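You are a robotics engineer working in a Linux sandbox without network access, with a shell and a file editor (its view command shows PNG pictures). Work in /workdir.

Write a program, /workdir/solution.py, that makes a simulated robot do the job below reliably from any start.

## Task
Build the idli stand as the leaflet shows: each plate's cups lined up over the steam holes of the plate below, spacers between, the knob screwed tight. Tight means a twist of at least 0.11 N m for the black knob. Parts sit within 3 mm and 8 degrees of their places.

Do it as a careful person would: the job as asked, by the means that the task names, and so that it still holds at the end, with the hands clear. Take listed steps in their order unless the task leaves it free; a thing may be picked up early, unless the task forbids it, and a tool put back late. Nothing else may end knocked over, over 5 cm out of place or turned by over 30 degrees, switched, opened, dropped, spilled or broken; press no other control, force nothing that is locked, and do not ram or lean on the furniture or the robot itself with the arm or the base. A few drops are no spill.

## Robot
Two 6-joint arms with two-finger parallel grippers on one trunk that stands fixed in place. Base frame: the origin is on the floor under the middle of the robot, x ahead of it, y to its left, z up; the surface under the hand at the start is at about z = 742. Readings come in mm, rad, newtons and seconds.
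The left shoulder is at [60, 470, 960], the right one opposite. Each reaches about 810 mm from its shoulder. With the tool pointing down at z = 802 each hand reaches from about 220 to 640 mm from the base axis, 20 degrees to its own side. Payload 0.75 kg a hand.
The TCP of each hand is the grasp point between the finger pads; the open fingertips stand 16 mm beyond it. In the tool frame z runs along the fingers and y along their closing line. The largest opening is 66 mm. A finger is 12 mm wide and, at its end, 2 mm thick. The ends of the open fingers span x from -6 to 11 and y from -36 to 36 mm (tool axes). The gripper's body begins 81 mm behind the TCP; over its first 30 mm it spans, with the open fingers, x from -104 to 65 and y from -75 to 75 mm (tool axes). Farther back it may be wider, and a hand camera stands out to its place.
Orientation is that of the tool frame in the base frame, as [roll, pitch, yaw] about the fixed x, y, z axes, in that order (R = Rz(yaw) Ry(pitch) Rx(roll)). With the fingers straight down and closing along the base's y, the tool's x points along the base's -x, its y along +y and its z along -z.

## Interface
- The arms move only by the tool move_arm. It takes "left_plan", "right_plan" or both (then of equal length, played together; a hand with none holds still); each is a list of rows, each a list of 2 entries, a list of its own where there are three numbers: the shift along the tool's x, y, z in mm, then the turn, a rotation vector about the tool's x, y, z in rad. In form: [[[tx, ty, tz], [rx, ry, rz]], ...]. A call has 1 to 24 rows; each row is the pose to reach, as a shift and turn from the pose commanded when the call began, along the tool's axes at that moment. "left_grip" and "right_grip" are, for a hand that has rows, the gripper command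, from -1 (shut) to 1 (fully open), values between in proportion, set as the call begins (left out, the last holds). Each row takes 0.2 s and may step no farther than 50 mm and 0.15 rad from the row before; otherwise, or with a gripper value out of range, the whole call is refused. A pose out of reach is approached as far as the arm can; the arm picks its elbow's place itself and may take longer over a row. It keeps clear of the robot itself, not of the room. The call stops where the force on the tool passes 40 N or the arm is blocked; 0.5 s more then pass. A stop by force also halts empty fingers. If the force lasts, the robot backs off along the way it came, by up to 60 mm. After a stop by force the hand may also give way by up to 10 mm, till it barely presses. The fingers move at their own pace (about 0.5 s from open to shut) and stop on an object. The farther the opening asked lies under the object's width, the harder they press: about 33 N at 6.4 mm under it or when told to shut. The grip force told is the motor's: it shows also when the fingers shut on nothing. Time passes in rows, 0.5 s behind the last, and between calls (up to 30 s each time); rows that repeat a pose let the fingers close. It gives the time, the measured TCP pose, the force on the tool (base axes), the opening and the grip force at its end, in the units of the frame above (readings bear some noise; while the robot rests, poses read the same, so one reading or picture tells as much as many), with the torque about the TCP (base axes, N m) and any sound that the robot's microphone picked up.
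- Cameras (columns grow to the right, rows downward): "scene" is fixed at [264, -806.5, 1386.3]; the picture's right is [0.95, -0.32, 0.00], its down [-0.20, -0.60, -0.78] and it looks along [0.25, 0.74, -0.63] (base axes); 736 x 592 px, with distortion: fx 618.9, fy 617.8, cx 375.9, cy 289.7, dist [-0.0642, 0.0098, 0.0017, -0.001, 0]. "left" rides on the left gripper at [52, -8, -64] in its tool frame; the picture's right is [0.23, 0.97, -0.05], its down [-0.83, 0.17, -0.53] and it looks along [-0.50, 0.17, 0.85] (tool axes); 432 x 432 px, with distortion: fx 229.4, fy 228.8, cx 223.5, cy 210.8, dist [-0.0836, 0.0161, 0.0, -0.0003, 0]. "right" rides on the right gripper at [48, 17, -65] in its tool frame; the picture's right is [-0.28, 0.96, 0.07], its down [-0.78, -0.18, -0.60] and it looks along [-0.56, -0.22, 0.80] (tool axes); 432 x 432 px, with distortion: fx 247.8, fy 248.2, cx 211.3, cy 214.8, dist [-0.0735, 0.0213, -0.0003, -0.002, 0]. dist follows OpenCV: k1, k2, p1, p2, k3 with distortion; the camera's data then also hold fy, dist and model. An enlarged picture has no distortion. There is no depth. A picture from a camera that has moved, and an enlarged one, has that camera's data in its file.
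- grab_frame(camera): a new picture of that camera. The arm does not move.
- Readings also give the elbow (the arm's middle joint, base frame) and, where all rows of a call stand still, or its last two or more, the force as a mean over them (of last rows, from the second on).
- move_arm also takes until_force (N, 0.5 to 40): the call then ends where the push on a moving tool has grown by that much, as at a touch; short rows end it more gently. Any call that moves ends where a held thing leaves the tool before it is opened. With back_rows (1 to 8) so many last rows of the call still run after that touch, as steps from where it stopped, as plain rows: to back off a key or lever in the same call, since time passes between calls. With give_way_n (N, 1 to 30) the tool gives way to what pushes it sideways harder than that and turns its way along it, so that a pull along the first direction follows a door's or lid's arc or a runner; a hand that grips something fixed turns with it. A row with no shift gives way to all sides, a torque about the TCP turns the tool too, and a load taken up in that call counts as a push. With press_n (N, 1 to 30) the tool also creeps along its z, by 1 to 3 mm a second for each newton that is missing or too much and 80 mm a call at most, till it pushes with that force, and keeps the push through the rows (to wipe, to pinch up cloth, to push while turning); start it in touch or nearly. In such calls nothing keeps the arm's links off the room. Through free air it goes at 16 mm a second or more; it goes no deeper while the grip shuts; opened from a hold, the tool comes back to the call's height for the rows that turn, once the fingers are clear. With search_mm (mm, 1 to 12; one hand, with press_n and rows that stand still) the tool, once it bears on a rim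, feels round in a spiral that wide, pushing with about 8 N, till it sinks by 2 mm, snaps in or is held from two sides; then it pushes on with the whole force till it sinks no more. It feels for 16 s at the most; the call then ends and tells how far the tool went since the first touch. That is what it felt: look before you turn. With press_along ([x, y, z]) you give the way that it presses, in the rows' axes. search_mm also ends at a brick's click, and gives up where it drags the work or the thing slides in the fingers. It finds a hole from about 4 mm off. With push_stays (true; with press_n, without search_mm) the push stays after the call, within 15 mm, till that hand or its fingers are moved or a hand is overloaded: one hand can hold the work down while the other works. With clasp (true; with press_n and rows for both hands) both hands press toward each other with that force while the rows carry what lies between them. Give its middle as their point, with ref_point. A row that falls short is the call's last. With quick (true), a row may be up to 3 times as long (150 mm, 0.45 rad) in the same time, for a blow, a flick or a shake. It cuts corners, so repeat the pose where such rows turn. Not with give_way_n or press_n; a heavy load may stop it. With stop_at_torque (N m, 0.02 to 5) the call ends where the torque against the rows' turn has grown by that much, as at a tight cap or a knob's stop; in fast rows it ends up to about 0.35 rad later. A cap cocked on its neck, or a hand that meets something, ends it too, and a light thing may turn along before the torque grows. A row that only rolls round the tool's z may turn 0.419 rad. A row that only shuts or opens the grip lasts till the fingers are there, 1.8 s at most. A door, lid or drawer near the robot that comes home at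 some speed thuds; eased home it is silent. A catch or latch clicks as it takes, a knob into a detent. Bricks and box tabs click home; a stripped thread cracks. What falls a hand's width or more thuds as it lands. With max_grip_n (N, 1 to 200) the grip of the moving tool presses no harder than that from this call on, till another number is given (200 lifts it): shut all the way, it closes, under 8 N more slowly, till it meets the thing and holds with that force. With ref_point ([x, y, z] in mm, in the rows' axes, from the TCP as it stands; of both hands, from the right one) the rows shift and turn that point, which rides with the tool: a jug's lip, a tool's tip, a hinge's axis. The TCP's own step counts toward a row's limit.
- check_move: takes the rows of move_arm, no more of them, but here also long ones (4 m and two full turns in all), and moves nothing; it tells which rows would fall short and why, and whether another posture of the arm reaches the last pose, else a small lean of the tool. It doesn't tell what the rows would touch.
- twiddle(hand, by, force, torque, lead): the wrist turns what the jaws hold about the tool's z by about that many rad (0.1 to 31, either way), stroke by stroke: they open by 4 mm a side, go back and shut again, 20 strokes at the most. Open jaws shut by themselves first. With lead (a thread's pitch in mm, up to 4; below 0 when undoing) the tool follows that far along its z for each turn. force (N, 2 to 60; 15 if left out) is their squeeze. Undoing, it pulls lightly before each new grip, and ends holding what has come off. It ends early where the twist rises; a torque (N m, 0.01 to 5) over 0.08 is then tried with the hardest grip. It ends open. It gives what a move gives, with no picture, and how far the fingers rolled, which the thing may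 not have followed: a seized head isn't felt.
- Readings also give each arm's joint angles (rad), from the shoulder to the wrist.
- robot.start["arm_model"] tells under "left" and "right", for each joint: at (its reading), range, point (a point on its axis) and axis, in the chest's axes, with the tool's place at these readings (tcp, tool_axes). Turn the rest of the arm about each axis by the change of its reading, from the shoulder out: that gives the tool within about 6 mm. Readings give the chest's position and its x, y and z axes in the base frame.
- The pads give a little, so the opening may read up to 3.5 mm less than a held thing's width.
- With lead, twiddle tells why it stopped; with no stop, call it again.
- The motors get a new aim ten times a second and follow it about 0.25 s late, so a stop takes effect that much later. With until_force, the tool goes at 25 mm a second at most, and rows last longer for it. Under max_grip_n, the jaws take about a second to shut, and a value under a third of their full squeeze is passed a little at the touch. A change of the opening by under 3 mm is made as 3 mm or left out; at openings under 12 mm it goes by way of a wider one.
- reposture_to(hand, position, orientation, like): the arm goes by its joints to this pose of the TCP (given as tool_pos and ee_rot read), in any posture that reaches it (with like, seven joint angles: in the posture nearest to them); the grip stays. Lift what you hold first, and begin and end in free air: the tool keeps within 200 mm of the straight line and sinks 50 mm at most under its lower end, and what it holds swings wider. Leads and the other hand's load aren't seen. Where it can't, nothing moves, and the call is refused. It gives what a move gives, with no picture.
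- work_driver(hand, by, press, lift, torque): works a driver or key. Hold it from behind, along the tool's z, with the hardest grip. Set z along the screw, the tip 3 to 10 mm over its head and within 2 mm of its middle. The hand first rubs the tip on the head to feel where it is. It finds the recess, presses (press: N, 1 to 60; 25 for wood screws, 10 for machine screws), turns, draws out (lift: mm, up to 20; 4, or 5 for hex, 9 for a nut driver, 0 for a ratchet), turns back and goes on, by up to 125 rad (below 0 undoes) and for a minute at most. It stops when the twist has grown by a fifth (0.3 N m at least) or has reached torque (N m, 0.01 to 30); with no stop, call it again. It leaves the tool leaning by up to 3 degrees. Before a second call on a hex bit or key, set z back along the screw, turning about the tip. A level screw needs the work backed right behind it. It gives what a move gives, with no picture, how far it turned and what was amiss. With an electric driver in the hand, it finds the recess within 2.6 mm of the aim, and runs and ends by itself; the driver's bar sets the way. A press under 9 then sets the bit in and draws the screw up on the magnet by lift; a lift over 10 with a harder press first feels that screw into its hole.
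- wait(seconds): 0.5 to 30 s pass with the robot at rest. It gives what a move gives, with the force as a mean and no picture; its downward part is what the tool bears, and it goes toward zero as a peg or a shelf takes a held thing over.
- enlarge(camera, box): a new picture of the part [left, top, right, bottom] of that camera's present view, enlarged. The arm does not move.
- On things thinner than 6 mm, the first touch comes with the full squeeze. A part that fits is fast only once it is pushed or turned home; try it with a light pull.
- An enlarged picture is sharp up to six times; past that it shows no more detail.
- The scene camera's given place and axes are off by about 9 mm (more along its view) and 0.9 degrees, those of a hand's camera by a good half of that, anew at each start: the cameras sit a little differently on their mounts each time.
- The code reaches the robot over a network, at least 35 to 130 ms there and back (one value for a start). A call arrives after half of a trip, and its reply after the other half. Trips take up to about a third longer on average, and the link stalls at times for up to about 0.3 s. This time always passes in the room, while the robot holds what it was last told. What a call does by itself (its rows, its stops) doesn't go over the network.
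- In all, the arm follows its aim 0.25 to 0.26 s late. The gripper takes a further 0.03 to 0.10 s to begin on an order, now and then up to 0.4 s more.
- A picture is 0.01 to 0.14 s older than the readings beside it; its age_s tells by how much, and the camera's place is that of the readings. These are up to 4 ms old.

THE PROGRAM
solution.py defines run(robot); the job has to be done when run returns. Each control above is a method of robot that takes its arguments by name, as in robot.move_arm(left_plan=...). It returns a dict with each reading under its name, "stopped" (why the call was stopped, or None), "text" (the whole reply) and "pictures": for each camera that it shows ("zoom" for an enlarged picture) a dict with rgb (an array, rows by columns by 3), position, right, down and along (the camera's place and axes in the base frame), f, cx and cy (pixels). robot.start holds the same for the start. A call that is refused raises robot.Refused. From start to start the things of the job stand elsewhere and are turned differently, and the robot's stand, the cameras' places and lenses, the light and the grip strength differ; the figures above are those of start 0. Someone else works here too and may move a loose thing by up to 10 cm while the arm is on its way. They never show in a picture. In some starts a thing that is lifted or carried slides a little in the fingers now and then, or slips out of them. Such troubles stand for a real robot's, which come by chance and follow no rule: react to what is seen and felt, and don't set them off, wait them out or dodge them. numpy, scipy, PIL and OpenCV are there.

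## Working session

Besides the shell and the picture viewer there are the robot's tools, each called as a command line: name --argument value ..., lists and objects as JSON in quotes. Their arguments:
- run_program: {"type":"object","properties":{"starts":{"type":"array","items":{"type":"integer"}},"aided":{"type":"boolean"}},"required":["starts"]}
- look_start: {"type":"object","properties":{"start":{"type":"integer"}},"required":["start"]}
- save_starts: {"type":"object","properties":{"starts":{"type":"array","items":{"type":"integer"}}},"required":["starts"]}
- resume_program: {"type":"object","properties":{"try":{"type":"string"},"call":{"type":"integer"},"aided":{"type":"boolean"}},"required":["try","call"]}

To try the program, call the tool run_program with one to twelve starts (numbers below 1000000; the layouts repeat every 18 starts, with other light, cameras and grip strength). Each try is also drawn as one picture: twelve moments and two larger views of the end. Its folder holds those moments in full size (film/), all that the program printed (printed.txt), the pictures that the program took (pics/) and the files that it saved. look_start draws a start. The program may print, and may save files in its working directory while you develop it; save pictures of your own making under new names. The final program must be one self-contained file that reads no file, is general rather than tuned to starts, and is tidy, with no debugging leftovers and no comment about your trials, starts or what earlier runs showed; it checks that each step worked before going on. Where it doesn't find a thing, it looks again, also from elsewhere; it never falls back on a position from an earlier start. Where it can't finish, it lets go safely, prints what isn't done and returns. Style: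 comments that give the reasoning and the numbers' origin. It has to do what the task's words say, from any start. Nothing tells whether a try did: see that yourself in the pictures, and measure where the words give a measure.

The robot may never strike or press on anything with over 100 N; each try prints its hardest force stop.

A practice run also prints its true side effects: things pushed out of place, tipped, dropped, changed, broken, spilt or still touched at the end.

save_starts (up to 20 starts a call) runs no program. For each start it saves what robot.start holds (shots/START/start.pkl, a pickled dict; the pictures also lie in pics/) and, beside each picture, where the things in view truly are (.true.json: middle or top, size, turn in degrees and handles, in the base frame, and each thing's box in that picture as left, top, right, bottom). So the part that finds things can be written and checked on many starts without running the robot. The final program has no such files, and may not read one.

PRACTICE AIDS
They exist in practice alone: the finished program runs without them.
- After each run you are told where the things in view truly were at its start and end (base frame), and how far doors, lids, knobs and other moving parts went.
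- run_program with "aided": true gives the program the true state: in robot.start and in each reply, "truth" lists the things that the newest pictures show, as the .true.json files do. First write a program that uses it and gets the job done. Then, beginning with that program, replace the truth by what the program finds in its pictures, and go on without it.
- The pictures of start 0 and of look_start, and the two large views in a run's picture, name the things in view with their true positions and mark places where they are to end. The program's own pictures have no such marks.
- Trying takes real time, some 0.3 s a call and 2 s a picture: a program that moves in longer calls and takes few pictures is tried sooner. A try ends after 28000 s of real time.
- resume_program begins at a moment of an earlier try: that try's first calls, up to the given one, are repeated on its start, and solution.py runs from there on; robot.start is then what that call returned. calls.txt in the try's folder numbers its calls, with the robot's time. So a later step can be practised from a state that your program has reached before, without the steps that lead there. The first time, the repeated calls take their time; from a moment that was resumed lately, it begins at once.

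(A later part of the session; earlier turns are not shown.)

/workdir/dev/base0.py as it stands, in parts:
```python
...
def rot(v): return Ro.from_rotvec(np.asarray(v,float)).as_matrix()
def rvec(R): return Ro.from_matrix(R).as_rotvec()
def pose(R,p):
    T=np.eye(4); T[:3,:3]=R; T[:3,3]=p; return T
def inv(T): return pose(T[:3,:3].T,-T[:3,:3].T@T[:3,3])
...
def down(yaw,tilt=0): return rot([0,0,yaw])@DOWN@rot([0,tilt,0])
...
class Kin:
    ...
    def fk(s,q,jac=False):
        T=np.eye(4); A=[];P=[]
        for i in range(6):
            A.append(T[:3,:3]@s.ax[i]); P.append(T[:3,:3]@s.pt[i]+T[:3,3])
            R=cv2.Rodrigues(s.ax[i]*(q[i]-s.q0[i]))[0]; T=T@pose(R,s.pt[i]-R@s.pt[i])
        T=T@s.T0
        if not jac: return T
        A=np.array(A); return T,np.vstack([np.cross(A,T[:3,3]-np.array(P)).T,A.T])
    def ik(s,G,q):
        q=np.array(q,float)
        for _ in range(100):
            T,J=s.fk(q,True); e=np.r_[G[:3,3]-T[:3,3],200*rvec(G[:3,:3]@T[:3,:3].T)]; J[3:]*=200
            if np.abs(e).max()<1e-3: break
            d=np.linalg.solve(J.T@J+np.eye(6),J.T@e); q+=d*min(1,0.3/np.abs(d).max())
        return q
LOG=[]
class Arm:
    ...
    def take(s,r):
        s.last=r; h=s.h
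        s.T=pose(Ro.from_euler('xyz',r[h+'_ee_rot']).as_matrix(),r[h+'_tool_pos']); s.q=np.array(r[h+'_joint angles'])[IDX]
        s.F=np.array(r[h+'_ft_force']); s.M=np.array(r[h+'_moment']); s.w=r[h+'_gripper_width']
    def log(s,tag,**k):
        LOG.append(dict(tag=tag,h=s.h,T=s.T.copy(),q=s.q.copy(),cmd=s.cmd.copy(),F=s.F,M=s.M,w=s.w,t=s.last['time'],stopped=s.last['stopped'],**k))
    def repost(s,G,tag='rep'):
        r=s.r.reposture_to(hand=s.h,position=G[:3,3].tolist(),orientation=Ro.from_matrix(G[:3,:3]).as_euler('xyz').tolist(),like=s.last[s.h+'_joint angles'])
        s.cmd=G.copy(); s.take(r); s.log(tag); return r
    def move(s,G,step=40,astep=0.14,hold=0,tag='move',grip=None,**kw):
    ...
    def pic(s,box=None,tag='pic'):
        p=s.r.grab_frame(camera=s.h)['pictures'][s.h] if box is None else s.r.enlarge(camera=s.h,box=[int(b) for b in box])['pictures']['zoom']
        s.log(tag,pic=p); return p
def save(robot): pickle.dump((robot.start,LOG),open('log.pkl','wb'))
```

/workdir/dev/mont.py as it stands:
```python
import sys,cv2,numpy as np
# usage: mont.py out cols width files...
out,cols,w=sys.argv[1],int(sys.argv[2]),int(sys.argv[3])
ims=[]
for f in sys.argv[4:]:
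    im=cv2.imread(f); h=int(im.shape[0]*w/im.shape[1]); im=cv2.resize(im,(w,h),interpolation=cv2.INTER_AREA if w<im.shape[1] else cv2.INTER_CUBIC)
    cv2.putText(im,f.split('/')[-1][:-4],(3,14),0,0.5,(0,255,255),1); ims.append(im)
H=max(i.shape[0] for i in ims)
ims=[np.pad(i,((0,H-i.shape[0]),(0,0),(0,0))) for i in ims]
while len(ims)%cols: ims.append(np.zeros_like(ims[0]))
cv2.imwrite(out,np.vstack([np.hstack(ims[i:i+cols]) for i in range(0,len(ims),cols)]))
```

View /tmp/a.png

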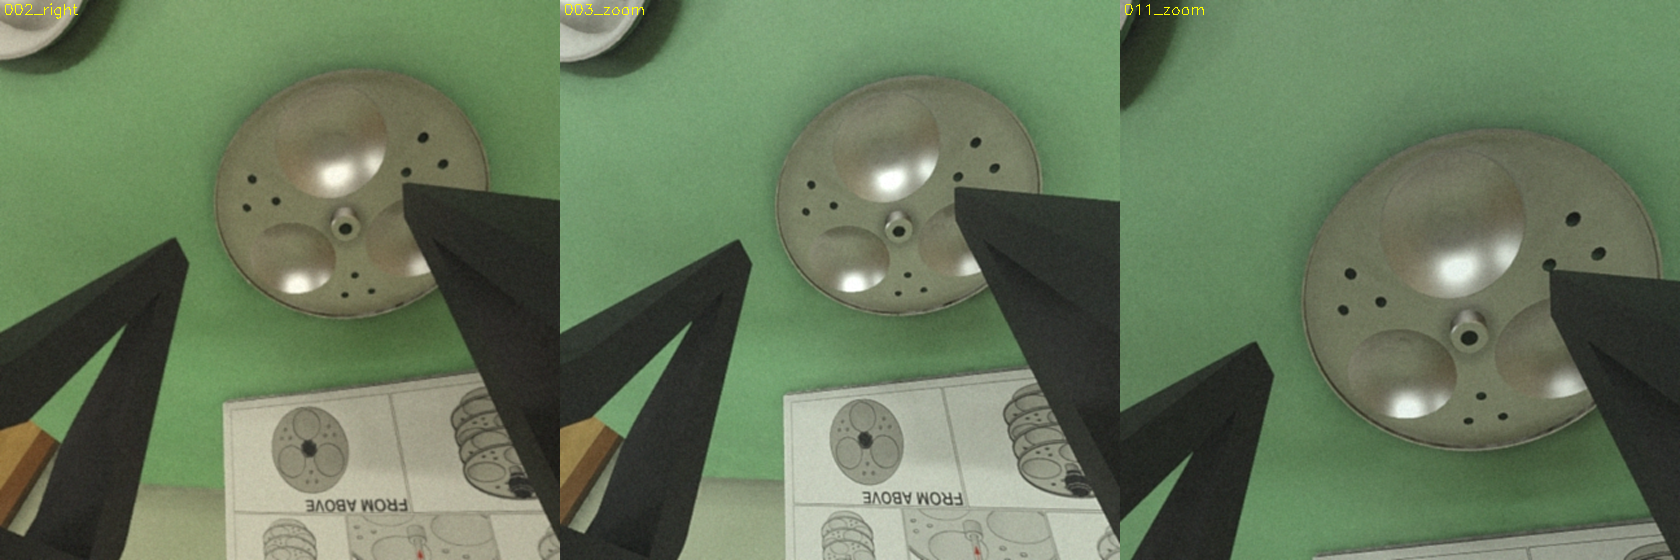

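```bash
cd /workdir/dev && cat > v0.py <<'EOF'
from base0 import *
import json
from scipy.optimize import least_squares
def load(f):
    p={k:(np.array(v) if isinstance(v,list) else v) for k,v in json.load(open(f+'.json')).items()}; p['rgb']=cv2.imread(f+'.png')[:,:,::-1].copy(); return p
def camT(p): return pose(Ro.from_matrix(np.c_[p['right'],p['down'],p['along']]).as_matrix(),p['position'])
def rays(p,uv):
    uv=np.atleast_2d(uv).astype(float); return np.c_[(uv[:,0]-p['cx'])/p['f'],(uv[:,1]-p['cy'])/p['f'],np.ones(len(uv))]
def onz(p,uv,z,T=None):
    T=camT(p) if T is None else T; d=rays(p,uv)@T[:3,:3].T; return T[:3,3]+d*((z-T[2,3])/d[:,2])[:,None]
def blobs(rgb,k,amin,amax):
    g=cv2.GaussianBlur(rgb.astype(np.float32).mean(2),(0,0),0.7)
    bg=cv2.morphologyEx(g,cv2.MORPH_CLOSE,cv2.getStructuringElement(cv2.MORPH_ELLIPSE,(k,k)))
    d=1-g/bg; n,lab,st,c=cv2.connectedComponentsWithStats((d>0.38).astype(np.uint8)); out=[]
    for i in range(1,n):
        if amin<st[i,4]<amax and st[i,4]>0.6*st[i,2]*st[i,3] and 0.4<st[i,2]/st[i,3]<2.5:
            m=cv2.dilate((lab==i).astype(np.uint8),np.ones((5,5),np.uint8))>0; w=np.clip(d-0.2,0,0.3)*m; y,x=np.nonzero(m)
            out.append([(x*w[m]).sum()/w.sum(),(y*w[m]).sum()/w.sum(),st[i,4]])
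    return np.array(out)
def circ(P):
    A=np.c_[2*P[:,:2],np.ones(len(P))]; s=np.linalg.lstsq(A,(P[:,:2]**2).sum(1),rcond=None)[0]; return s[:2],np.sqrt(s[2]+s[0]**2+s[1]**2)
EOF
python3 -c "
from v0 import *
p=load('../runs/002_start0/pics/006_zoom')
b=blobs(p['rgb'],51,150,2000); print(b)
P=onz(p,b[:,:2],752.5); big=np.argmax(b[:,2]); H=np.delete(P,big,0); c=H.mean(0); print(c)
for h in H: print(np.linalg.norm(h-c),np.degrees(np.arctan2(*(h-c)[1::-1]))%120)
for z in (760,761,762,763): print(z,onz(p,b[big,:2],z)-c)
s=736/600
for z in (754,755,756,757): print(z,circ(onz(p,np.array([[32,255],[576,215],[318,5],[290,477],[100,96],[510,395]])*s,z)))
print(circ(onz(p,np.array([[200,367],[407,362],[303,273],[303,459]])*s,752.5)))
p=load('../runs/002_start0/pics/007_zoom')
print('hub',np.linalg.norm(np.diff(onz(p,np.array([[229,252],[367,232]])*s,761),axis=0)),'bore',np.linalg.norm(np.diff(onz(p,np.array([[264,243],[329,234]])*s,762),axis=0)))
p=load('../runs/002_start0/pics/010_zoom')
print('collar',np.linalg.norm(np.diff(onz(p,np.array([[232,170],[362,170]])*s,762),axis=0)),'rod',np.linalg.norm(np.diff(onz(p,np.array([[274,160],[318,160]])*s,762),axis=0)))
p=load('../runs/002_start0/pics/012_zoom')
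print('sp',np.linalg.norm(np.diff(onz(p,np.array([[209,215],[361,192]])*s,757),axis=0)),'bore',np.linalg.norm(np.diff(onz(p,np.array([[254,213],[318,203]])*s,757),axis=0)),np.linalg.norm(np.diff(onz(p,np.array([[245,209],[326,197]])*s,757),axis=0)))
"

```

```text
[[416.552  75.576 324.   ]
 [342.187  79.47  325.   ]
 [378.279 131.186 335.   ]
 [372.31  252.53  735.   ]
 [612.037 344.512 386.   ]
 [531.751 348.719 387.   ]
 [214.537 366.843 395.   ]
 [133.25  371.768 388.   ]
 [574.105 408.257 403.   ]
 [169.087 431.661 411.   ]]
[ 323.281 -375.156  752.5  ]
53.726606627137144 66.29056285312669
53.790089830444174 84.34504934684522
38.38837275689572 75.31801779009082
53.97618436514998 84.21879229050704
38.54455369660993 75.28913181051706
38.4403363423886 75.0977081505803
53.863091315660704 66.09700518140389
53.95974924469358 66.31137333103665
53.78480587499573 84.10211492568777
760 [[0.28  1.522 7.5  ]]
761 [[0.185 0.831 8.5  ]]
762 [[0.09  0.139 9.5  ]]
763 [[-0.005 -0.552 10.5  ]]
754 (array([ 323.682, -375.265]), np.float64(72.16964521216143))
755 (array([ 323.587, -375.947]), np.float64(72.05550691513143))
756 (array([ 323.493, -376.629]), np.float64(71.94136861810195))
757 (array([ 323.399, -377.311]), np.float64(71.82723032107256))
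(array([ 313.374, -413.653]), np.float64(26.128233902180092))
hub 15.471764903970659 bore 7.274805133916084
collar 17.243700698839294 rod 5.845978427695461
sp 17.319881651374402 bore 7.289677675511106 9.229293597131454
```

```bash
cd /workdir/dev && cat >> v0.py <<'EOF'
HOLES=np.array([[r*np.cos(np.radians(a+120*k)),r*np.sin(np.radians(a+120*k)),0] for k in range(3) for r,a in ((40,0),(56,9),(56,-9))]+[[0,0,10]])
def proj(p,X): return np.c_[p['f']*X[:,0]/X[:,2]+p['cx'],p['f']*X[:,1]/X[:,2]+p['cy']]
def app(T,X): return X@T[:3,:3].T+T[:3,3]
def pnp(p,b,T0,s,tol=12):
    M=HOLES*s; T=T0
    for t in (tol,4,2):
        u=proj(p,app(T,M)); D=np.linalg.norm(u[:,None]-b[None,:,:2],axis=2); ok=D.min(1)<t; uv=b[D.argmin(1)[ok],:2]
        if ok.sum()<5: return None,0,9
        f=lambda x:(proj(p,app(T@pose(rot(x[:3]),x[3:]),M[ok]))-uv).ravel()
        r=least_squares(f,np.zeros(6),loss='soft_l1',f_scale=0.3); T=T@pose(rot(r.x[:3]),r.x[3:])
    return T,ok.sum(),np.sqrt((r.fun**2).mean())
EOF
python3 -c "
from v0 import *
st,L=pickle.load(open('../runs/003_start0/log.pkl','rb'))
k=Kin(st,'right'); q0=k.ik(L[0]['cmd'],L[0]['q'])
W=None
for l in L[3:]:
    if 'pic' not in l: continue
    p=l['pic']; b=blobs(p['rgb'],21,15,300); C=camT(p)
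    if W is None:
        c=onz(p,[[269,260]],761)[0]-[0,0,9.5]
        best=max((pnp(p,b,inv(C)@pose(rot([0,0,np.radians(a)]),c),0.95) for a in range(0,120,5)),key=lambda r:r[1]); W=C@best[0]
    T,n,e=pnp(p,b,inv(C)@W,0.95); W=C@T
    if 'W0' not in globals(): W0=W; print(W0[:3,3],np.degrees(Ro.from_matrix(W0[:3,:3]).as_euler('xyz')),W0[:3,2])
    E=W0@inv(W); tcp=l['T'][:3,3]
    print(l['tag'],np.round((k.ik(l['T'],l['q'])-q0)*1000).astype(int),n,round(e,2),np.round(app(E,tcp)-tcp,1),np.round(1000*rvec(E[:3,:3])).astype(int),np.round((inv(l['T'])@C)[:3,3],1))
"

```

```text
[ 502.249 -234.633  755.318] [2.943 0.957 0.312] [ 0.017 -0.051  0.999]
p0 [ 9  5  6 -2 -3  6] 9 0.04 [-0.  0.  0.] [0 0 0] [ 47.8  16.8 -65.9]
p0 [19  5  7 -2 -3  5] 10 0.07 [0.1 0.2 0.5] [ 0 -1 -1] [ 47.5  16.9 -65.7]
p0 [16  5  8 -2 -4  2] 10 0.04 [0.1 0.2 0.4] [ 0 -1  0] [ 47.4  16.7 -65.9]
p0 [ 4  5  8 -1 -5 -1] 10 0.05 [-0.2  0.3 -0.1] [0 0 0] [ 47.6  16.7 -65.9]
p0 [-7  6  6 -1 -1  0] 10 0.05 [-0.8  0.2 -0.1] [-2  1 -1] [ 47.4  16.6 -65.7]
p0 [-20   6   6  -1  -2   0] 10 0.05 [-1.  -0.1 -0.4] [-2  1 -1] [ 47.7  17.1 -65.8]
p0 [-15   6   6   0  -2   0] 10 0.05 [-0.8 -0.3 -0.3] [ 0  1 -1] [ 47.8  17.2 -65.6]
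p0 [-4  5 10 -2 -6  3] 10 0.05 [-0.5  0.1  0.2] [0 1 0] [ 47.7  17.1 -65.6]
p1 [-2 15  9 -2  1  2] 10 0.43 [-0.3  0.1  0. ] [2 0 1] [ 47.8  16.8 -65.6]
p1 [-2 29  9 -2 -3  5] 9 0.11 [-0.6  0.6 -0. ] [2 1 1] [ 47.8  16.8 -65.9]
p1 [-1 28  6 -3  2  2] 9 0.14 [-0.5  0.6 -0. ] [0 0 0] [ 47.8  16.8 -65.5]
p1 [-1 28  7 -3  2  4] 9 0.14 [-0.4  0.6  0.1] [1 1 1] [ 47.8  16.8 -65.5]
p1 [ 0 20  3  1  6  2] 9 0.06 [-0.5  0.4  0. ] [-1  0  0] [ 47.6  16.6 -65.7]
p1 [-1 12  3  1  3  2] 10 0.05 [-0.5  0.2 -0.3] [0 0 0] [ 47.5  16.8 -65.9]
p1 [ 0 12  5  0 -1  3] 10 0.07 [-0.4  0.2 -0. ] [0 2 0] [ 47.7  16.6 -65.7]
p1 [-1 12  6  2  0  2] 10 0.08 [-0.4  0.1 -0.1] [1 1 0] [ 47.6  16.7 -65.8]
p2 [-1 12 17  2 -3  2] 9 0.04 [-0.5  0.5  0.2] [-1  0  1] [ 47.5  16.9 -65.5]
p2 [-1 13 28  2 -4  1] 8 0.04 [-0.7  0.9  0.1] [0 0 0] [ 47.6  16.7 -65.7]
p2 [-1 12 27  1 -4  2] 8 0.04 [-0.4  0.6  0.1] [0 1 1] [ 47.6  17.2 -65.7]
p2 [-1 12  8  2  2  1] 9 0.04 [-0.3  0.3  0.2] [1 1 0] [ 47.8  16.7 -65.5]
p2 [-1 12 -3  2  1  2] 10 0.06 [-0.3  0.1  0. ] [-2  0 -1] [ 47.7  16.9 -65.7]
p2 [ -2  12 -14   3   3   0] 10 0.05 [-0.4 -0.4  0.3] [-1  1 -1] [ 47.7  17.2 -65.4]
p2 [ -1  13 -12   3   0   1] 10 0.06 [-0.4 -0.3  0.1] [ 1 -1 -1] [ 47.8  16.7 -65.6]
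p2 [-1 13  3  2 -1  2] 10 0.04 [-0.6  0.3  0.2] [-2  0 -1] [ 47.6  16.9 -65.5]
p3 [-1 13  4 30 -1  2] 9 0.07 [-0.5  0.  -0. ] [1 0 1] [ 47.6  16.8 -65.6]
p3 [-1 13  4 65  0  6] 9 0.06 [-0.5 -0.4 -0.2] [3 0 1] [ 47.6  17.  -65.8]
p3 [-1 12  5 42  3 -2] 10 0.26 [-0.4 -0.1 -0.1] [ 1 -1  0] [ 47.6  17.  -65.6]
p3 [-1 12  5  2 -2  0] 10 0.13 [-0.5  0.5  0.2] [-3  0 -1] [ 47.5  16.8 -65.6]
p3 [ -1  12   4 -28   4  -3] 10 0.04 [-0.3  0.3  0.2] [-3  0 -1] [ 47.9  17.  -65.6]
p3 [ -1  12   5 -70   0  -2] 10 0.06 [-0.4  0.4  0.3] [-3  1 -1] [ 47.7  16.9 -65.7]
p3 [ -1  13   3 -38   3  -3] 10 0.03 [-0.6  0.3 -0. ] [-1  0 -1] [ 47.7  17.1 -65.8]
p3 [-1 13  3 -6  2 -1] 10 0.06 [-0.5  0.2 -0.1] [-1  0 -1] [ 47.7  16.8 -65.8]
p4 [-1 12  5 -1 28  1] 9 0.19 [-0.5  0.2 -0. ] [ 0  0 -1] [ 47.5  16.9 -65.8]
p4 [-1 11  6  0 67  0] 8 0.03 [-0.3  0.4  0. ] [0 0 0] [ 47.5  16.9 -65.5]
p4 [-1 13  5  1 42  0] 8 0.04 [-0.2  0.4 -0.2] [0 1 0] [ 47.9  16.6 -66.2]
p4 [-1 12  6  0  1  0] 10 0.16 [-0.6  0.3  0.2] [ 0  0 -1] [ 47.3  16.8 -65.6]
p4 [ -1  12   5   2 -26  -3] 10 0.05 [-0.5  0.1 -0. ] [-1  1  0] [ 47.5  17.  -65.6]
p4 [ -1  13   5   1 -62   0] 10 0.06 [-0.6  0.1  0.4] [-1  0  0] [ 47.7  16.9 -65.4]
p4 [ -1  13   6   2 -43  -2] 10 0.04 [-0.6  0.3 -0.1] [-1 -1 -1] [ 47.7  16.8 -65.7]
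p4 [-1 13  9  1 -3 -1] 10 0.31 [-0.1  0.1  0.1] [2 0 1] [ 48.   16.9 -65.7]
p5 [-2 13  8  2 -1 29] 10 0.05 [-0.5  0.3 -0. ] [0 0 0] [ 47.7  17.  -65.7]
p5 [-1 12  7  0 -3 69] 10 0.05 [-0.4  0.   0.1] [-1  0  0] [ 47.8  17.  -65.6]
p5 [-1 13  7  0  2 39] 10 0.06 [-0.6  0.2  0.1] [0 0 0] [ 47.6  16.8 -65.8]
p5 [-1 12  8  1 -4  5] 10 0.06 [-0.5  0.4  0.2] [-2  1 -1] [ 47.4  17.1 -65.6]
p5 [ -1  12   7   0   0 -32] 9 0.03 [-0.4  0.3  0. ] [0 1 0] [ 47.1  17.1 -65.6]
p5 [ -1  13   6   0   3 -65] 9 0.13 [-0.1  0.2 -0.2] [1 0 0] [ 47.7  17.  -65.9]
p5 [ -1  12   7   1   0 -44] 9 0.05 [-0.3  0.2 -0. ] [0 0 0] [ 47.6  17.1 -65.6]
p5 [-2 13  7  1  1 -8] 9 0.04 [-0.5  0.7 -0.2] [-1  0 -1] [ 47.9  17.  -66.1]
```

```bash
cd /workdir && cat > dev/e2.py <<'EOF'
def run(robot):
    a=Arm(robot,'right')
    G=pose(down(0),[470,-155,900])
    a.repost(G)
    for k in range(12): a.move(G,tag='zero')
    for k in range(6): a.move(G,hold=10,tag='hold')
    for k in range(6): a.take(robot.wait(seconds=1)); a.log('wait')
    for step in (40,5,2,1):
        for k in range(8):
            U=G.copy(); U[2,3]+=40
            a.move(U,tag='up'); a.move(G,step=step,tag=f'dn{step}')
    qc=a.k.ik(G,a.q)
    for n in (1,3,8):
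      for sg in (1,-1):
        for k in range(6):
            U=a.k.fk(qc-sg*np.array([.03,.05,.04,.05,-.06,.05]))
            a.move(U,tag='up'); a.move(G,step=np.linalg.norm(U[:3,3]-G[:3,3])/n+.01,tag=f'all{n}_{sg}')
    U=G.copy(); U[2,3]+=60; a.move(U,tag='up')
    for k in range(40):
        U=U.copy(); U[2,3]-=1.5; a.move(U,tag='creep')
    save(robot)
EOF
cat dev/base0.py dev/e2.py > solution.py
```

```text
(no output)
```

run_program --starts '[0]' --aided true

```text
start 0: the program ran to its end; ended at 317 s after 210 calls; force stops 0; side effects: none; picture: runs/004_start0/film.png
truly, at the start (base frame, mm): idli stand foot middle [493.0, -49.0, 808.0], turned -9.0 degrees; idli plate middle [507.0, 101.0, 752.0], turned -77.0 degrees; steel spacer middle [344.0, 114.0, 750.0], turned 44.0 degrees; idli plate middle [509.0, -240.0, 752.0], turned -27.0 degrees; steel spacer middle [372.0, 131.0, 750.0], turned 6.0 degrees; idli plate middle [439.0, 274.0, 752.0], turned -4.0 degrees; steel spacer middle [266.0, -149.0, 750.0], turned -101.0 degrees; idli plate middle [328.0, -366.0, 752.0], turned -75.0 degrees; black knob middle [295.0, -5.0, 755.0], turned -92.0 degrees; leaflet middle [761.0, -154.0, 876.0], turned -82.0 degrees
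truly, at the end (base frame, mm): idli stand foot middle [493.0, -49.0, 808.0], turned -9.0 degrees; idli plate middle [507.0, 101.0, 752.0], turned -77.0 degrees; steel spacer middle [344.0, 114.0, 750.0], turned 44.0 degrees; idli plate middle [509.0, -240.0, 752.0], turned -27.0 degrees; steel spacer middle [372.0, 131.0, 750.0], turned 6.0 degrees; idli plate middle [439.0, 274.0, 752.0], turned -4.0 degrees; steel spacer middle [266.0, -149.0, 750.0], turned -101.0 degrees; idli plate middle [328.0, -366.0, 752.0], turned -75.0 degrees; black knob middle [295.0, -5.0, 755.0], turned -92.0 degrees; leaflet middle [761.0, -154.0, 876.0], turned -82.0 degrees
```

```bash
cd /workdir/dev; python3 -c "
from base0 import *
import glob
st,L=pickle.load(open(sorted(glob.glob('../runs/*/log.pkl'))[-1],'rb'))
k=Kin(st,'right')
for l in L:
    if l['tag']=='up': continue
    qc=k.ik(l['cmd'],l['q']); q=k.ik(l['T'],l['q'])
    print(l['tag'],*np.round(l['T'][:3,3]-l['cmd'][:3,3],1),'|',*np.round((q-qc)*1000).astype(int),'|',*l['F'])
"
```

```text
rep -5.5 -2.4 -7.0 | 2 3 19 3 2 -3 | -8.0 -5.9 0.2
zero -5.0 -2.7 -7.7 | 2 4 19 0 0 0 | -8.8 -6.1 0.1
zero -5.0 -2.7 -7.7 | 2 4 19 0 0 0 | -8.6 -6.4 1.0
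zero -5.0 -2.7 -7.7 | 2 4 19 0 0 0 | -8.9 -6.8 0.7
zero -5.0 -2.7 -7.7 | 2 4 19 0 0 0 | -8.0 -6.3 0.2
zero -5.0 -2.7 -7.7 | 2 4 19 0 0 0 | -8.6 -7.3 1.1
zero -5.0 -2.7 -7.7 | 2 4 19 0 0 0 | -8.4 -6.2 0.4
zero -5.0 -2.7 -7.7 | 2 4 19 0 0 0 | -8.3 -6.2 0.5
zero -5.0 -2.7 -7.7 | 2 4 19 0 0 0 | -8.3 -6.4 0.6
zero -5.0 -2.7 -7.7 | 2 4 19 0 0 0 | -8.1 -6.5 0.4
zero -5.0 -2.7 -7.7 | 2 4 19 0 0 0 | -7.9 -6.4 0.8
zero -5.0 -2.7 -7.7 | 2 4 19 0 0 0 | -8.3 -6.3 0.9
zero -5.0 -2.7 -7.7 | 2 4 19 0 0 0 | -8.8 -6.5 0.2
hold -5.0 -2.7 -7.7 | 2 4 19 0 0 0 | -8.1 -5.6 -0.2
hold -5.0 -2.7 -7.7 | 2 4 19 0 0 0 | -8.3 -6.7 0.3
hold -5.0 -2.7 -7.7 | 2 4 19 0 0 0 | -8.5 -5.5 0.8
hold -5.0 -2.7 -7.7 | 2 4 19 0 0 0 | -9.1 -5.2 -0.6
hold -5.0 -2.7 -7.7 | 2 4 19 0 0 0 | -8.2 -5.9 0.6
hold -5.0 -2.6 -7.7 | 2 4 19 0 1 0 | -7.8 -6.5 0.7
wait -5.0 -2.6 -7.7 | 2 4 19 0 1 0 | -8.0 -6.6 0.6
wait -5.0 -2.6 -7.7 | 2 4 19 0 1 0 | -7.4 -5.7 1.0
wait -5.0 -2.6 -7.7 | 2 4 19 0 1 0 | -7.6 -6.5 0.9
wait -5.0 -2.6 -7.7 | 2 4 19 0 1 0 | -7.9 -6.5 0.9
wait -5.0 -2.6 -7.7 | 2 4 19 0 1 0 | -8.5 -6.7 0.7
wait -5.0 -2.6 -7.7 | 2 4 19 0 1 0 | -8.6 -5.5 0.6
dn40 -4.5 -2.0 -6.8 | 2 5 15 1 2 2 | 4.4 4.5 2.5
dn40 -3.4 -1.5 -4.6 | 2 0 15 -1 -2 3 | 1.1 1.1 2.4
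dn40 -3.1 -1.1 -1.9 | 2 -1 9 1 5 1 | 0.6 0.2 3.0
dn40 -3.9 -1.7 -3.3 | 2 -2 14 1 2 2 | 1.1 0.8 2.7
dn40 -2.5 -0.6 -3.4 | 2 3 6 1 3 2 | 0.4 0.9 2.6
dn40 -4.4 -1.9 -6.8 | 2 2 20 0 -4 2 | 2.7 2.1 2.6
dn40 -3.1 -1.0 -2.1 | 2 0 7 2 5 1 | 0.5 0.8 3.3
dn40 -1.5 0.0 -2.9 | 1 8 -4 2 9 0 | 1.4 1.0 3.8
dn5 -2.5 -0.5 -6.2 | 2 10 3 0 4 3 | 2.5 2.2 3.4
dn5 -1.7 -0.5 -4.4 | 1 9 -1 0 7 -1 | 1.6 1.8 3.5
dn5 -1.0 0.1 -3.1 | 1 8 -3 0 6 0 | 0.7 0.4 3.0
dn5 -0.8 -0.4 -3.0 | 0 8 -4 0 7 -1 | 0.2 1.9 3.8
dn5 -1.8 -1.0 -5.2 | 0 8 3 0 3 -1 | 2.4 2.4 3.0
dn5 -1.9 -1.0 -5.3 | 1 8 4 0 3 -1 | 2.6 1.5 3.8
dn5 -1.4 -0.5 -4.1 | 1 7 1 1 4 -1 | 1.7 0.9 2.8
dn5 -1.8 -0.9 -4.7 | 1 8 2 0 5 -1 | 2.7 1.3 3.5
dn2 -0.8 -0.1 -3.2 | 1 9 -5 0 7 -1 | 1.1 0.7 3.4
dn2 -1.0 -0.2 -3.3 | 1 9 -4 -1 7 0 | 1.1 0.6 3.7
dn2 -1.5 -0.3 -4.2 | 2 9 -1 -1 5 0 | 0.9 1.9 3.0
dn2 -0.6 0.1 -3.2 | 1 10 -7 0 8 -1 | 1.0 0.7 4.1
dn2 -1.4 -0.6 -4.7 | 1 10 -1 0 6 -1 | 1.7 1.6 3.8
dn2 -2.2 -1.6 -6.0 | 0 9 6 0 3 -2 | 3.2 2.7 1.8
dn2 -1.1 -0.7 -3.3 | 0 7 -1 1 6 -2 | 1.7 1.2 3.3
dn2 -0.7 -0.9 -3.1 | -1 8 -3 1 7 -3 | -0.6 0.6 3.6
dn1 -1.5 -1.1 -5.0 | 0 9 2 0 4 -2 | 2.4 0.9 3.2
dn1 -0.9 -0.6 -3.4 | 0 8 -3 1 7 -2 | -0.3 -0.1 3.1
dn1 -0.9 -0.8 -3.7 | 0 8 -2 0 6 -2 | 1.0 0.8 2.9
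dn1 -0.6 -0.4 -2.9 | 0 8 -5 0 8 -2 | 0.6 1.1 2.8
dn1 -2.3 -1.7 -6.1 | 0 8 7 0 3 -2 | 2.2 3.1 2.6
dn1 -0.8 -0.7 -4.0 | 0 8 -1 0 4 -2 | 0.3 1.0 3.2
dn1 -1.0 -0.9 -4.9 | -1 8 2 1 2 -2 | 0.9 1.2 3.7
dn1 -1.2 -1.0 -3.7 | 0 8 -2 0 7 -2 | -0.9 -0.5 2.4
all1_1 -0.2 -2.8 -0.8 | -4 1 1 -1 7 -12 | -0.1 -0.4 2.7
all1_1 -1.0 -0.9 -2.2 | 2 8 -7 -5 14 -4 | -0.1 0.4 3.8
all1_1 1.1 -0.3 -2.4 | 0 14 -17 -4 15 -3 | 0.3 1.3 3.0
all1_1 -0.7 -0.6 -4.0 | 1 8 -1 -3 4 -5 | -3.1 -0.8 1.8
all1_1 1.5 -1.2 -3.2 | -3 12 -10 -1 8 -7 | 0.3 0.1 2.8
all1_1 -2.3 -2.2 -4.6 | 1 -2 19 -5 -10 -3 | 0.0 0.7 3.1
all1_-1 -5.8 -5.4 -23.0 | -2 28 30 2 -12 3 | 1.8 0.7 -4.8
all1_-1 -4.7 -5.1 -23.8 | -5 37 17 6 -3 -3 | 2.8 2.1 -4.5
all1_-1 -4.9 -4.2 -23.7 | -2 33 23 4 -11 0 | 1.7 0.9 -4.9
all1_-1 -5.0 -3.5 -23.8 | -1 35 21 4 -10 6 | 1.0 1.1 -4.7
all1_-1 -6.6 -3.4 -23.8 | 2 32 26 2 -11 8 | 1.3 0.4 -5.1
all1_-1 -6.0 -1.3 -23.5 | 3 34 20 5 -12 10 | 1.1 0.5 -4.0
all3_1 -1.4 -3.3 -3.9 | -3 -1 15 -1 -5 -2 | 0.9 0.5 3.2
all3_1 -2.1 -3.3 -3.8 | -2 -2 17 -3 -4 -5 | 0.8 0.6 3.0
all3_1 -0.4 -3.6 -3.9 | -4 6 3 -4 7 -1 | 0.8 -1.2 2.8
all3_1 1.4 -3.0 -3.2 | -4 8 -2 -6 4 -8 | 1.4 1.0 3.0
all3_1 -0.2 -2.1 -3.3 | -2 4 4 -3 0 -5 | 1.5 0.4 3.5
all3_1 -0.5 -2.9 -5.5 | -4 7 7 1 -1 -9 | 0.5 0.0 3.2
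all3_-1 -5.5 -1.9 -24.0 | 3 38 15 2 -7 1 | 2.3 2.3 -4.0
all3_-1 -7.6 -1.6 -25.1 | 5 37 21 4 -7 10 | 2.5 2.3 -5.4
all3_-1 -6.3 -2.7 -24.2 | 1 36 21 7 -8 6 | 1.6 0.9 -4.8
all3_-1 -5.9 -2.6 -24.1 | 1 34 24 5 -13 1 | 2.6 1.6 -5.9
all3_-1 -6.9 -3.1 -23.6 | 3 33 23 1 -6 4 | 1.5 1.5 -5.6
all3_-1 -6.2 -3.2 -23.7 | 2 32 25 2 -12 2 | 1.8 1.9 -4.3
all8_1 0.0 -4.2 -3.9 | -4 1 12 -7 -4 -3 | 1.6 0.4 3.2
all8_1 -0.8 -4.4 -3.4 | -6 -3 16 0 -5 -4 | 2.5 0.6 2.7
all8_1 -1.3 -3.4 -4.8 | -2 1 14 -4 -4 -5 | -0.9 -1.0 2.9
all8_1 -0.6 -3.4 -3.8 | -2 3 7 -7 2 -2 | -0.3 0.4 3.4
all8_1 -0.3 -3.5 -4.4 | -3 4 8 -4 0 -8 | 0.2 0.0 3.5
all8_1 -1.6 -3.9 -5.4 | -4 3 13 -1 0 -7 | -5.1 -4.2 0.4
all8_-1 -7.0 -3.7 -23.9 | 3 33 24 0 -6 6 | 1.6 1.4 -5.2
all8_-1 -7.2 -3.5 -23.3 | 1 29 29 5 -12 3 | 3.1 3.3 -4.7
all8_-1 -7.3 -2.7 -23.8 | 5 32 26 -1 -11 1 | 1.9 1.2 -5.2
all8_-1 -6.4 -2.8 -23.6 | 2 34 22 4 -8 4 | 5.4 5.7 -4.4
all8_-1 -6.8 -2.7 -24.1 | 2 34 23 5 -9 4 | 1.6 1.1 -5.6
all8_-1 -6.5 -3.1 -21.5 | 0 31 19 6 -2 2 | 7.0 4.2 -3.4
creep -4.5 -1.8 -22.6 | 0 26 31 5 -13 1 | 5.8 2.8 -3.5
creep -4.5 -1.7 -21.1 | 1 26 26 5 -8 1 | 9.4 7.5 -0.8
creep -4.0 -1.4 -19.6 | 0 26 21 6 -5 1 | 9.3 7.4 0.3
creep -3.8 -1.6 -20.3 | 0 26 24 5 -9 1 | 12.5 10.8 1.2
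creep -4.2 -1.7 -20.2 | 0 26 24 6 -7 0 | 12.1 10.5 0.0
creep -4.0 -1.5 -18.9 | 0 25 21 6 -6 1 | 8.8 7.1 0.2
creep -3.7 -1.5 -18.7 | 0 25 21 5 -7 1 | 11.1 8.8 1.0
creep -4.1 -1.6 -19.4 | 1 24 25 5 -10 1 | 10.6 10.1 0.3
creep -3.7 -1.3 -18.0 | 0 23 21 5 -9 1 | 10.0 8.1 1.1
creep -4.1 -1.6 -18.5 | 0 21 25 5 -11 1 | 10.8 7.4 0.0
creep -4.1 -1.6 -17.0 | 0 21 22 5 -7 1 | 6.3 5.4 0.5
creep -3.7 -1.4 -16.5 | 1 22 18 4 -5 1 | 10.0 7.3 0.5
creep -3.9 -1.3 -15.9 | 1 21 17 4 -4 2 | 7.4 4.7 0.3
creep -3.4 -0.9 -14.4 | 1 21 12 5 -2 2 | 6.9 6.2 1.3
creep -3.5 -0.9 -14.2 | 1 18 16 5 -6 1 | 7.2 6.1 1.6
creep -3.3 -0.8 -13.2 | 0 17 15 6 -5 1 | 7.1 5.5 1.1
creep -2.8 -0.4 -12.0 | 1 17 10 6 -3 1 | 6.5 4.7 1.2
creep -2.9 -0.8 -12.1 | 0 18 10 6 -1 0 | 6.9 5.3 1.9
creep -2.7 -0.7 -11.1 | 0 17 9 6 -1 1 | 6.2 4.4 2.3
creep -3.2 -0.7 -11.0 | 1 15 11 6 -1 1 | 6.6 4.1 2.1
creep -3.6 -0.9 -11.8 | 1 14 16 6 -5 1 | 5.7 5.7 1.6
creep -3.8 -1.3 -11.2 | 0 12 17 6 -4 1 | 6.9 4.8 1.8
creep -3.5 -1.0 -10.3 | 0 11 16 6 -5 1 | 5.5 3.9 1.8
creep -3.6 -0.9 -10.8 | 1 12 17 6 -6 1 | 5.7 3.6 0.8
creep -3.9 -1.3 -10.2 | 1 10 17 5 -4 2 | 6.3 5.4 2.3
creep -3.5 -1.0 -8.8 | 0 8 16 6 -5 0 | 3.1 4.3 1.2
creep -3.7 -1.1 -9.3 | 1 9 16 5 -5 1 | 4.9 3.2 2.9
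creep -3.9 -1.3 -9.4 | 1 8 18 5 -6 1 | 5.4 3.0 2.4
creep -3.8 -1.4 -9.2 | 0 6 20 6 -8 0 | 4.3 2.4 2.0
creep -3.5 -1.2 -8.2 | 0 5 19 5 -8 1 | 2.0 2.3 2.8
creep -3.4 -0.8 -6.7 | 1 3 17 6 -7 1 | 1.9 1.7 3.2
creep -3.9 -1.2 -7.2 | 1 3 18 5 -6 1 | 4.1 2.4 3.2
creep -3.7 -1.1 -5.8 | 1 2 16 4 -4 2 | 0.3 0.4 2.7
creep -4.2 -1.5 -7.1 | 1 2 21 5 -7 1 | 3.5 2.0 3.7
creep -4.1 -1.4 -5.8 | 1 0 19 4 -5 2 | 0.3 0.2 2.0
creep -3.7 -1.1 -4.3 | 1 -1 17 5 -4 2 | 0.3 -0.5 2.5
creep -4.0 -1.4 -4.9 | 1 -2 21 5 -7 1 | -4.0 -1.8 2.0
creep -3.9 -1.3 -4.2 | 1 -2 18 5 -4 1 | -0.4 -0.3 2.7
creep -3.4 -1.0 -4.0 | 0 -2 17 6 -5 1 | 0.1 0.8 4.4
creep -4.0 -1.2 -4.3 | 1 -3 20 6 -7 1 | 0.6 1.1 3.3
```

```bash
cd /workdir/dev && cat > plot.py <<'EOF'
import numpy as np, cv2
COL=[(255,0,0),(0,0,255),(0,150,0),(200,0,200),(0,160,200),(100,100,100),(0,0,0),(200,200,0)]
def panel(series,title='',W=500,H=330,line=False):
    im=np.full((H,W,3),255,np.uint8); xs=np.concatenate([np.asarray(s[0],float) for s in series]); ys=np.concatenate([np.asarray(s[1],float) for s in series])
    x0,x1,y0,y1=xs.min(),xs.max()+1e-9,ys.min(),ys.max()+1e-9
    f=lambda x,y:(int(45+(x-x0)/(x1-x0)*(W-55)),int(H-22-(y-y0)/(y1-y0)*(H-42)))
    for t in np.linspace(0,1,5):
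        x=x0+t*(x1-x0); y=y0+t*(y1-y0)
        cv2.line(im,f(x,y0),f(x,y1),(225,)*3); cv2.line(im,f(x0,y),f(x1,y),(225,)*3)
        cv2.putText(im,'%.3g'%x,(f(x,y0)[0]-18,H-6),0,.38,(0,0,0)); cv2.putText(im,'%.3g'%y,(0,f(x0,y)[1]+4),0,.38,(0,0,0))
    for i,s in enumerate(series):
        P=[f(x,y) for x,y in zip(s[0],s[1])]
        for p in P: cv2.circle(im,p,2,COL[i%8],-1)
        if line: cv2.polylines(im,[np.array(P)],False,COL[i%8])
    cv2.putText(im,title,(50,13),0,.45,(0,0,0)); return im
def grid(ims,c,out='/tmp/a.png'):
    ims=list(ims)
    while len(ims)%c: ims.append(np.zeros_like(ims[0]))
    cv2.imwrite(out,np.vstack([np.hstack(ims[i:i+c]) for i in range(0,len(ims),c)]))
EOF
python3 -c "
from base0 import *
from plot import *
S=[]
for run in ('003','004'):
    st,L=pickle.load(open(f'../runs/{run}_start0/log.pkl','rb'))
    k=Kin(st,'right'); G={}
    for l in L:
        if 'pic' in l: continue
        qc=k.ik(l['cmd'],l['q']); q=k.ik(l['T'],l['q']); T,J=k.fk(q,True)
        tau=J[:3].T@l['F']/1000+J[3:].T@l['M']
        G.setdefault('a' if run=='003' else l['tag'][:2] if l['tag'][:2] in ('up','dn','al','cr') else 'ze',[]).append(np.r_[(q-qc)*1000,tau,(q-l['q'])*1000])
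    print(G.keys()); S+=[np.array(v) for v in G.values()]
print(np.vstack(S)[:,12:].std(0),np.vstack(S)[:,12:].mean(0))
grid([panel([(s[:,j],s[:,6+j]) for s in S],f'j{j} tau vs err') for j in range(6)],3)
"
```

```text
dict_keys(['a'])
dict_keys(['ze', 'up', 'dn', 'al', 'cr'])
[0.648 0.759 1.123 0.987 1.174 0.984] [-0.04  -0.57   0.113 -0.118  0.418 -0.264]
```

View /tmp/a.png

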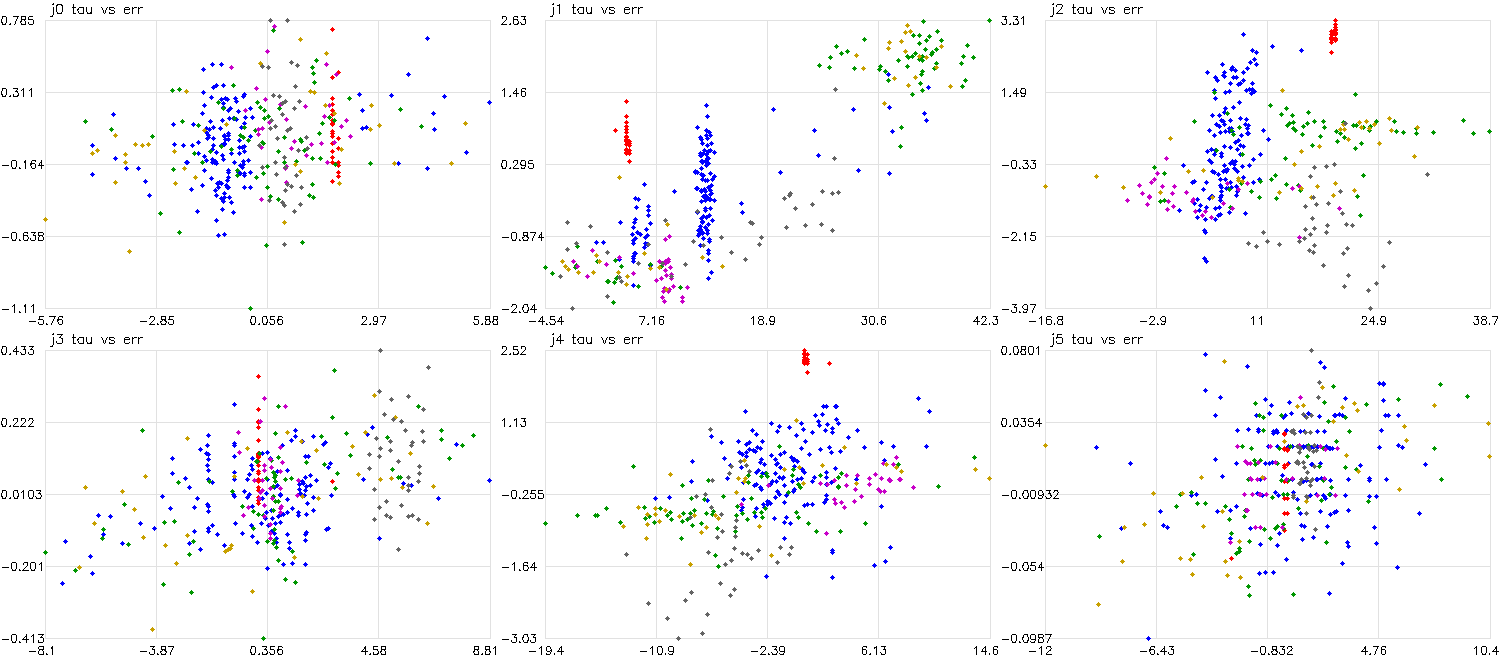

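```bash
cd /workdir
cat > dev/e3.py <<'EOF'
def run(robot):
    rng=np.random.default_rng(1)
    tr=robot.start['truth']; zt=tr[0]['foot_top_z'][0]
    A={h:Arm(robot,h) for h in ('left','right')}
    for h,sg in (('left',1),('right',-1)): A[h].repost(pose(down(0),[330,sg*400,zt+270]))
    for h,sg in (('left',1),('right',-1)):
        a=A[h]; sh=np.array([60,sg*470.])
        p=robot.start['pictures'][h]; T0=pose(Ro.from_euler('xyz',robot.start[h+'_ee_rot']).as_matrix(),robot.start[h+'_tool_pos'])
        X=inv(T0)@pose(np.c_[p['right'],p['down'],p['along']],p['position'])
        for g in (-1,-0.5,0,0.5,1):
            a.move(a.cmd,grip=g,hold=3); a.pic([0,0,432,432],tag='fingers')
        pl=sorted([np.array(t['centre']) for t in tr if t['name']=='idli plate'],key=lambda c:np.linalg.norm(c[:2]-sh))[:2]
        for ci,c in enumerate(pl):
            az=np.arctan2(*(c[:2]-sh)[::-1]); n=0
            for it in range(3000):
                yaw=az+rng.uniform(-1.5,1.5); tilt=rng.uniform(-0.55,0.55); R=down(yaw,tilt); d=rng.uniform(170,290)
                G=pose(R,c-R@(X[:3,3]+d*(X[:3,2]-0.2*X[:3,1])))
                if G[2,3]<zt+170 or G[0,3]<270 or G[0,3]>570: continue
                q=a.k.ik(G,a.k.q0)
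                if np.abs(a.k.fk(q)-G).max()>0.1 or (q<a.k.lim[:,0]+.25).any() or (q>a.k.lim[:,1]-.15).any(): continue
                a.move(G,step=25,astep=0.1,hold=2)
                x=(inv(a.T@X)@np.r_[c,1])[:3]; u=np.array([p['cx'],p['cy']])+p['f']*x[:2]/x[2]; r=p['f']*(75/x[2]+0.1)
                a.pic(np.clip(np.r_[u-r,u+r],0,432),tag='cal'); LOG[-1]['c']=c; n+=1
                if n>=22: break
        a.move(pose(down(0),[330,sg*400,zt+270]))
    save(robot)
EOF
cat dev/base0.py dev/e3.py > solution.py
```

```text
(no output)
```

run_program --starts '[0,7,14]' --aided true

```text
start 0: the program ran to its end; ended at 335 s after 206 calls; force stops 0; side effects: none; picture: runs/005_start0/film.png
truly, at the start (base frame, mm): idli stand foot middle [493.0, -49.0, 808.0], turned -9.0 degrees; idli plate middle [507.0, 101.0, 752.0], turned -77.0 degrees; steel spacer middle [344.0, 114.0, 750.0], turned 44.0 degrees; idli plate middle [509.0, -240.0, 752.0], turned -27.0 degrees; steel spacer middle [372.0, 131.0, 750.0], turned 6.0 degrees; idli plate middle [439.0, 274.0, 752.0], turned -4.0 degrees; steel spacer middle [266.0, -149.0, 750.0], turned -101.0 degrees; idli plate middle [328.0, -366.0, 752.0], turned -75.0 degrees; black knob middle [295.0, -5.0, 755.0], turned -92.0 degrees; leaflet middle [761.0, -154.0, 876.0], turned -82.0 degrees
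truly, at the end (base frame, mm): idli stand foot middle [493.0, -49.0, 808.0], turned -9.0 degrees; idli plate middle [507.0, 101.0, 752.0], turned -77.0 degrees; steel spacer middle [344.0, 114.0, 750.0], turned 44.0 degrees; idli plate middle [509.0, -240.0, 752.0], turned -27.0 degrees; steel spacer middle [372.0, 131.0, 750.0], turned 6.0 degrees; idli plate middle [439.0, 274.0, 752.0], turned -4.0 degrees; steel spacer middle [266.0, -149.0, 750.0], turned -101.0 degrees; idli plate middle [328.0, -366.0, 752.0], turned -75.0 degrees; black knob middle [295.0, -5.0, 755.0], turned -92.0 degrees

start 7: the program ran to its end; ended at 290 s after 205 calls; force stops 0; side effects: none; picture: runs/005_start7/film.png
truly, at the start (base frame, mm): idli stand foot middle [519.0, -69.0, 805.0], turned -81.0 degrees; idli plate middle [548.0, 111.0, 749.0], turned -120.0 degrees; steel spacer middle [335.0, -6.0, 747.0], turned -98.0 degrees; idli plate middle [517.0, -274.0, 749.0], turned -41.0 degrees; steel spacer middle [398.0, -66.0, 747.0], turned -51.0 degrees; idli plate middle [389.0, 193.0, 749.0], turned -9.0 degrees; steel spacer middle [331.0, -126.0, 747.0], turned -139.0 degrees; idli plate middle [414.0, -442.0, 749.0], turned -95.0 degrees; black knob middle [362.0, -206.0, 752.0], turned -132.0 degrees; leaflet middle [795.0, -235.0, 866.0], turned -108.0 degrees
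truly, at the end (base frame, mm): idli stand foot middle [519.0, -69.0, 805.0], turned -81.0 degrees; idli plate middle [548.0, 111.0, 749.0], turned -120.0 degrees; steel spacer middle [335.0, -6.0, 747.0], turned -98.0 degrees; idli plate middle [517.0, -274.0, 749.0], turned -41.0 degrees; steel spacer middle [398.0, -66.0, 747.0], turned -51.0 degrees; idli plate middle [389.0, 193.0, 749.0], turned -9.0 degrees; steel spacer middle [331.0, -126.0, 747.0], turned -139.0 degrees; idli plate middle [414.0, -442.0, 749.0], turned -95.0 degrees; black knob middle [362.0, -206.0, 752.0], turned -132.0 degrees

start 14: the program ran to its end; ended at 310 s after 206 calls; force stops 0; side effects: none; picture: runs/005_start14/film.png
truly, at the start (base frame, mm): idli stand foot middle [493.0, -11.0, 809.0], turned -82.0 degrees; idli plate middle [526.0, 169.0, 753.0], turned -85.0 degrees; steel spacer middle [294.0, 100.0, 751.0], turned 100.0 degrees; idli plate middle [528.0, -181.0, 753.0], turned -42.0 degrees; steel spacer middle [302.0, 43.0, 751.0], turned -70.0 degrees; idli plate middle [321.0, 296.0, 753.0], turned -15.0 degrees; steel spacer middle [320.0, -144.0, 751.0], turned -87.0 degrees; idli plate middle [394.0, -310.0, 753.0], turned -64.0 degrees; black knob middle [306.0, -23.0, 756.0], turned -76.0 degrees
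truly, at the end (base frame, mm): idli stand foot middle [493.0, -11.0, 809.0], turned -82.0 degrees; idli plate middle [526.0, 169.0, 753.0], turned -85.0 degrees; steel spacer middle [294.0, 100.0, 751.0], turned 100.0 degrees; idli plate middle [528.0, -181.0, 753.0], turned -42.0 degrees; steel spacer middle [302.0, 43.0, 751.0], turned -70.0 degrees; idli plate middle [321.0, 296.0, 753.0], turned -15.0 degrees; steel spacer middle [320.0, -144.0, 751.0], turned -87.0 degrees; idli plate middle [394.0, -310.0, 753.0], turned -64.0 degrees; black knob middle [306.0, -23.0, 756.0], turned -76.0 degrees
```

```bash
cd /workdir/dev; python3 -c "
from base0 import *
from plot import *
ims=[]
for s in (0,7,14):
    st,L=pickle.load(open(f'../runs/005_start{s}/log.pkl','rb'))
    F=[l['pic']['rgb'] for l in L if l['tag']=='fingers']; C=[l['pic']['rgb'] for l in L if l['tag']=='cal']
    ims+=[cv2.resize(i[:,:,::-1],(300,300),interpolation=cv2.INTER_AREA) for i in [F[0],F[6],F[9]]+C[3::30]]
grid(ims,6)
"
```

```text
(no output)
```

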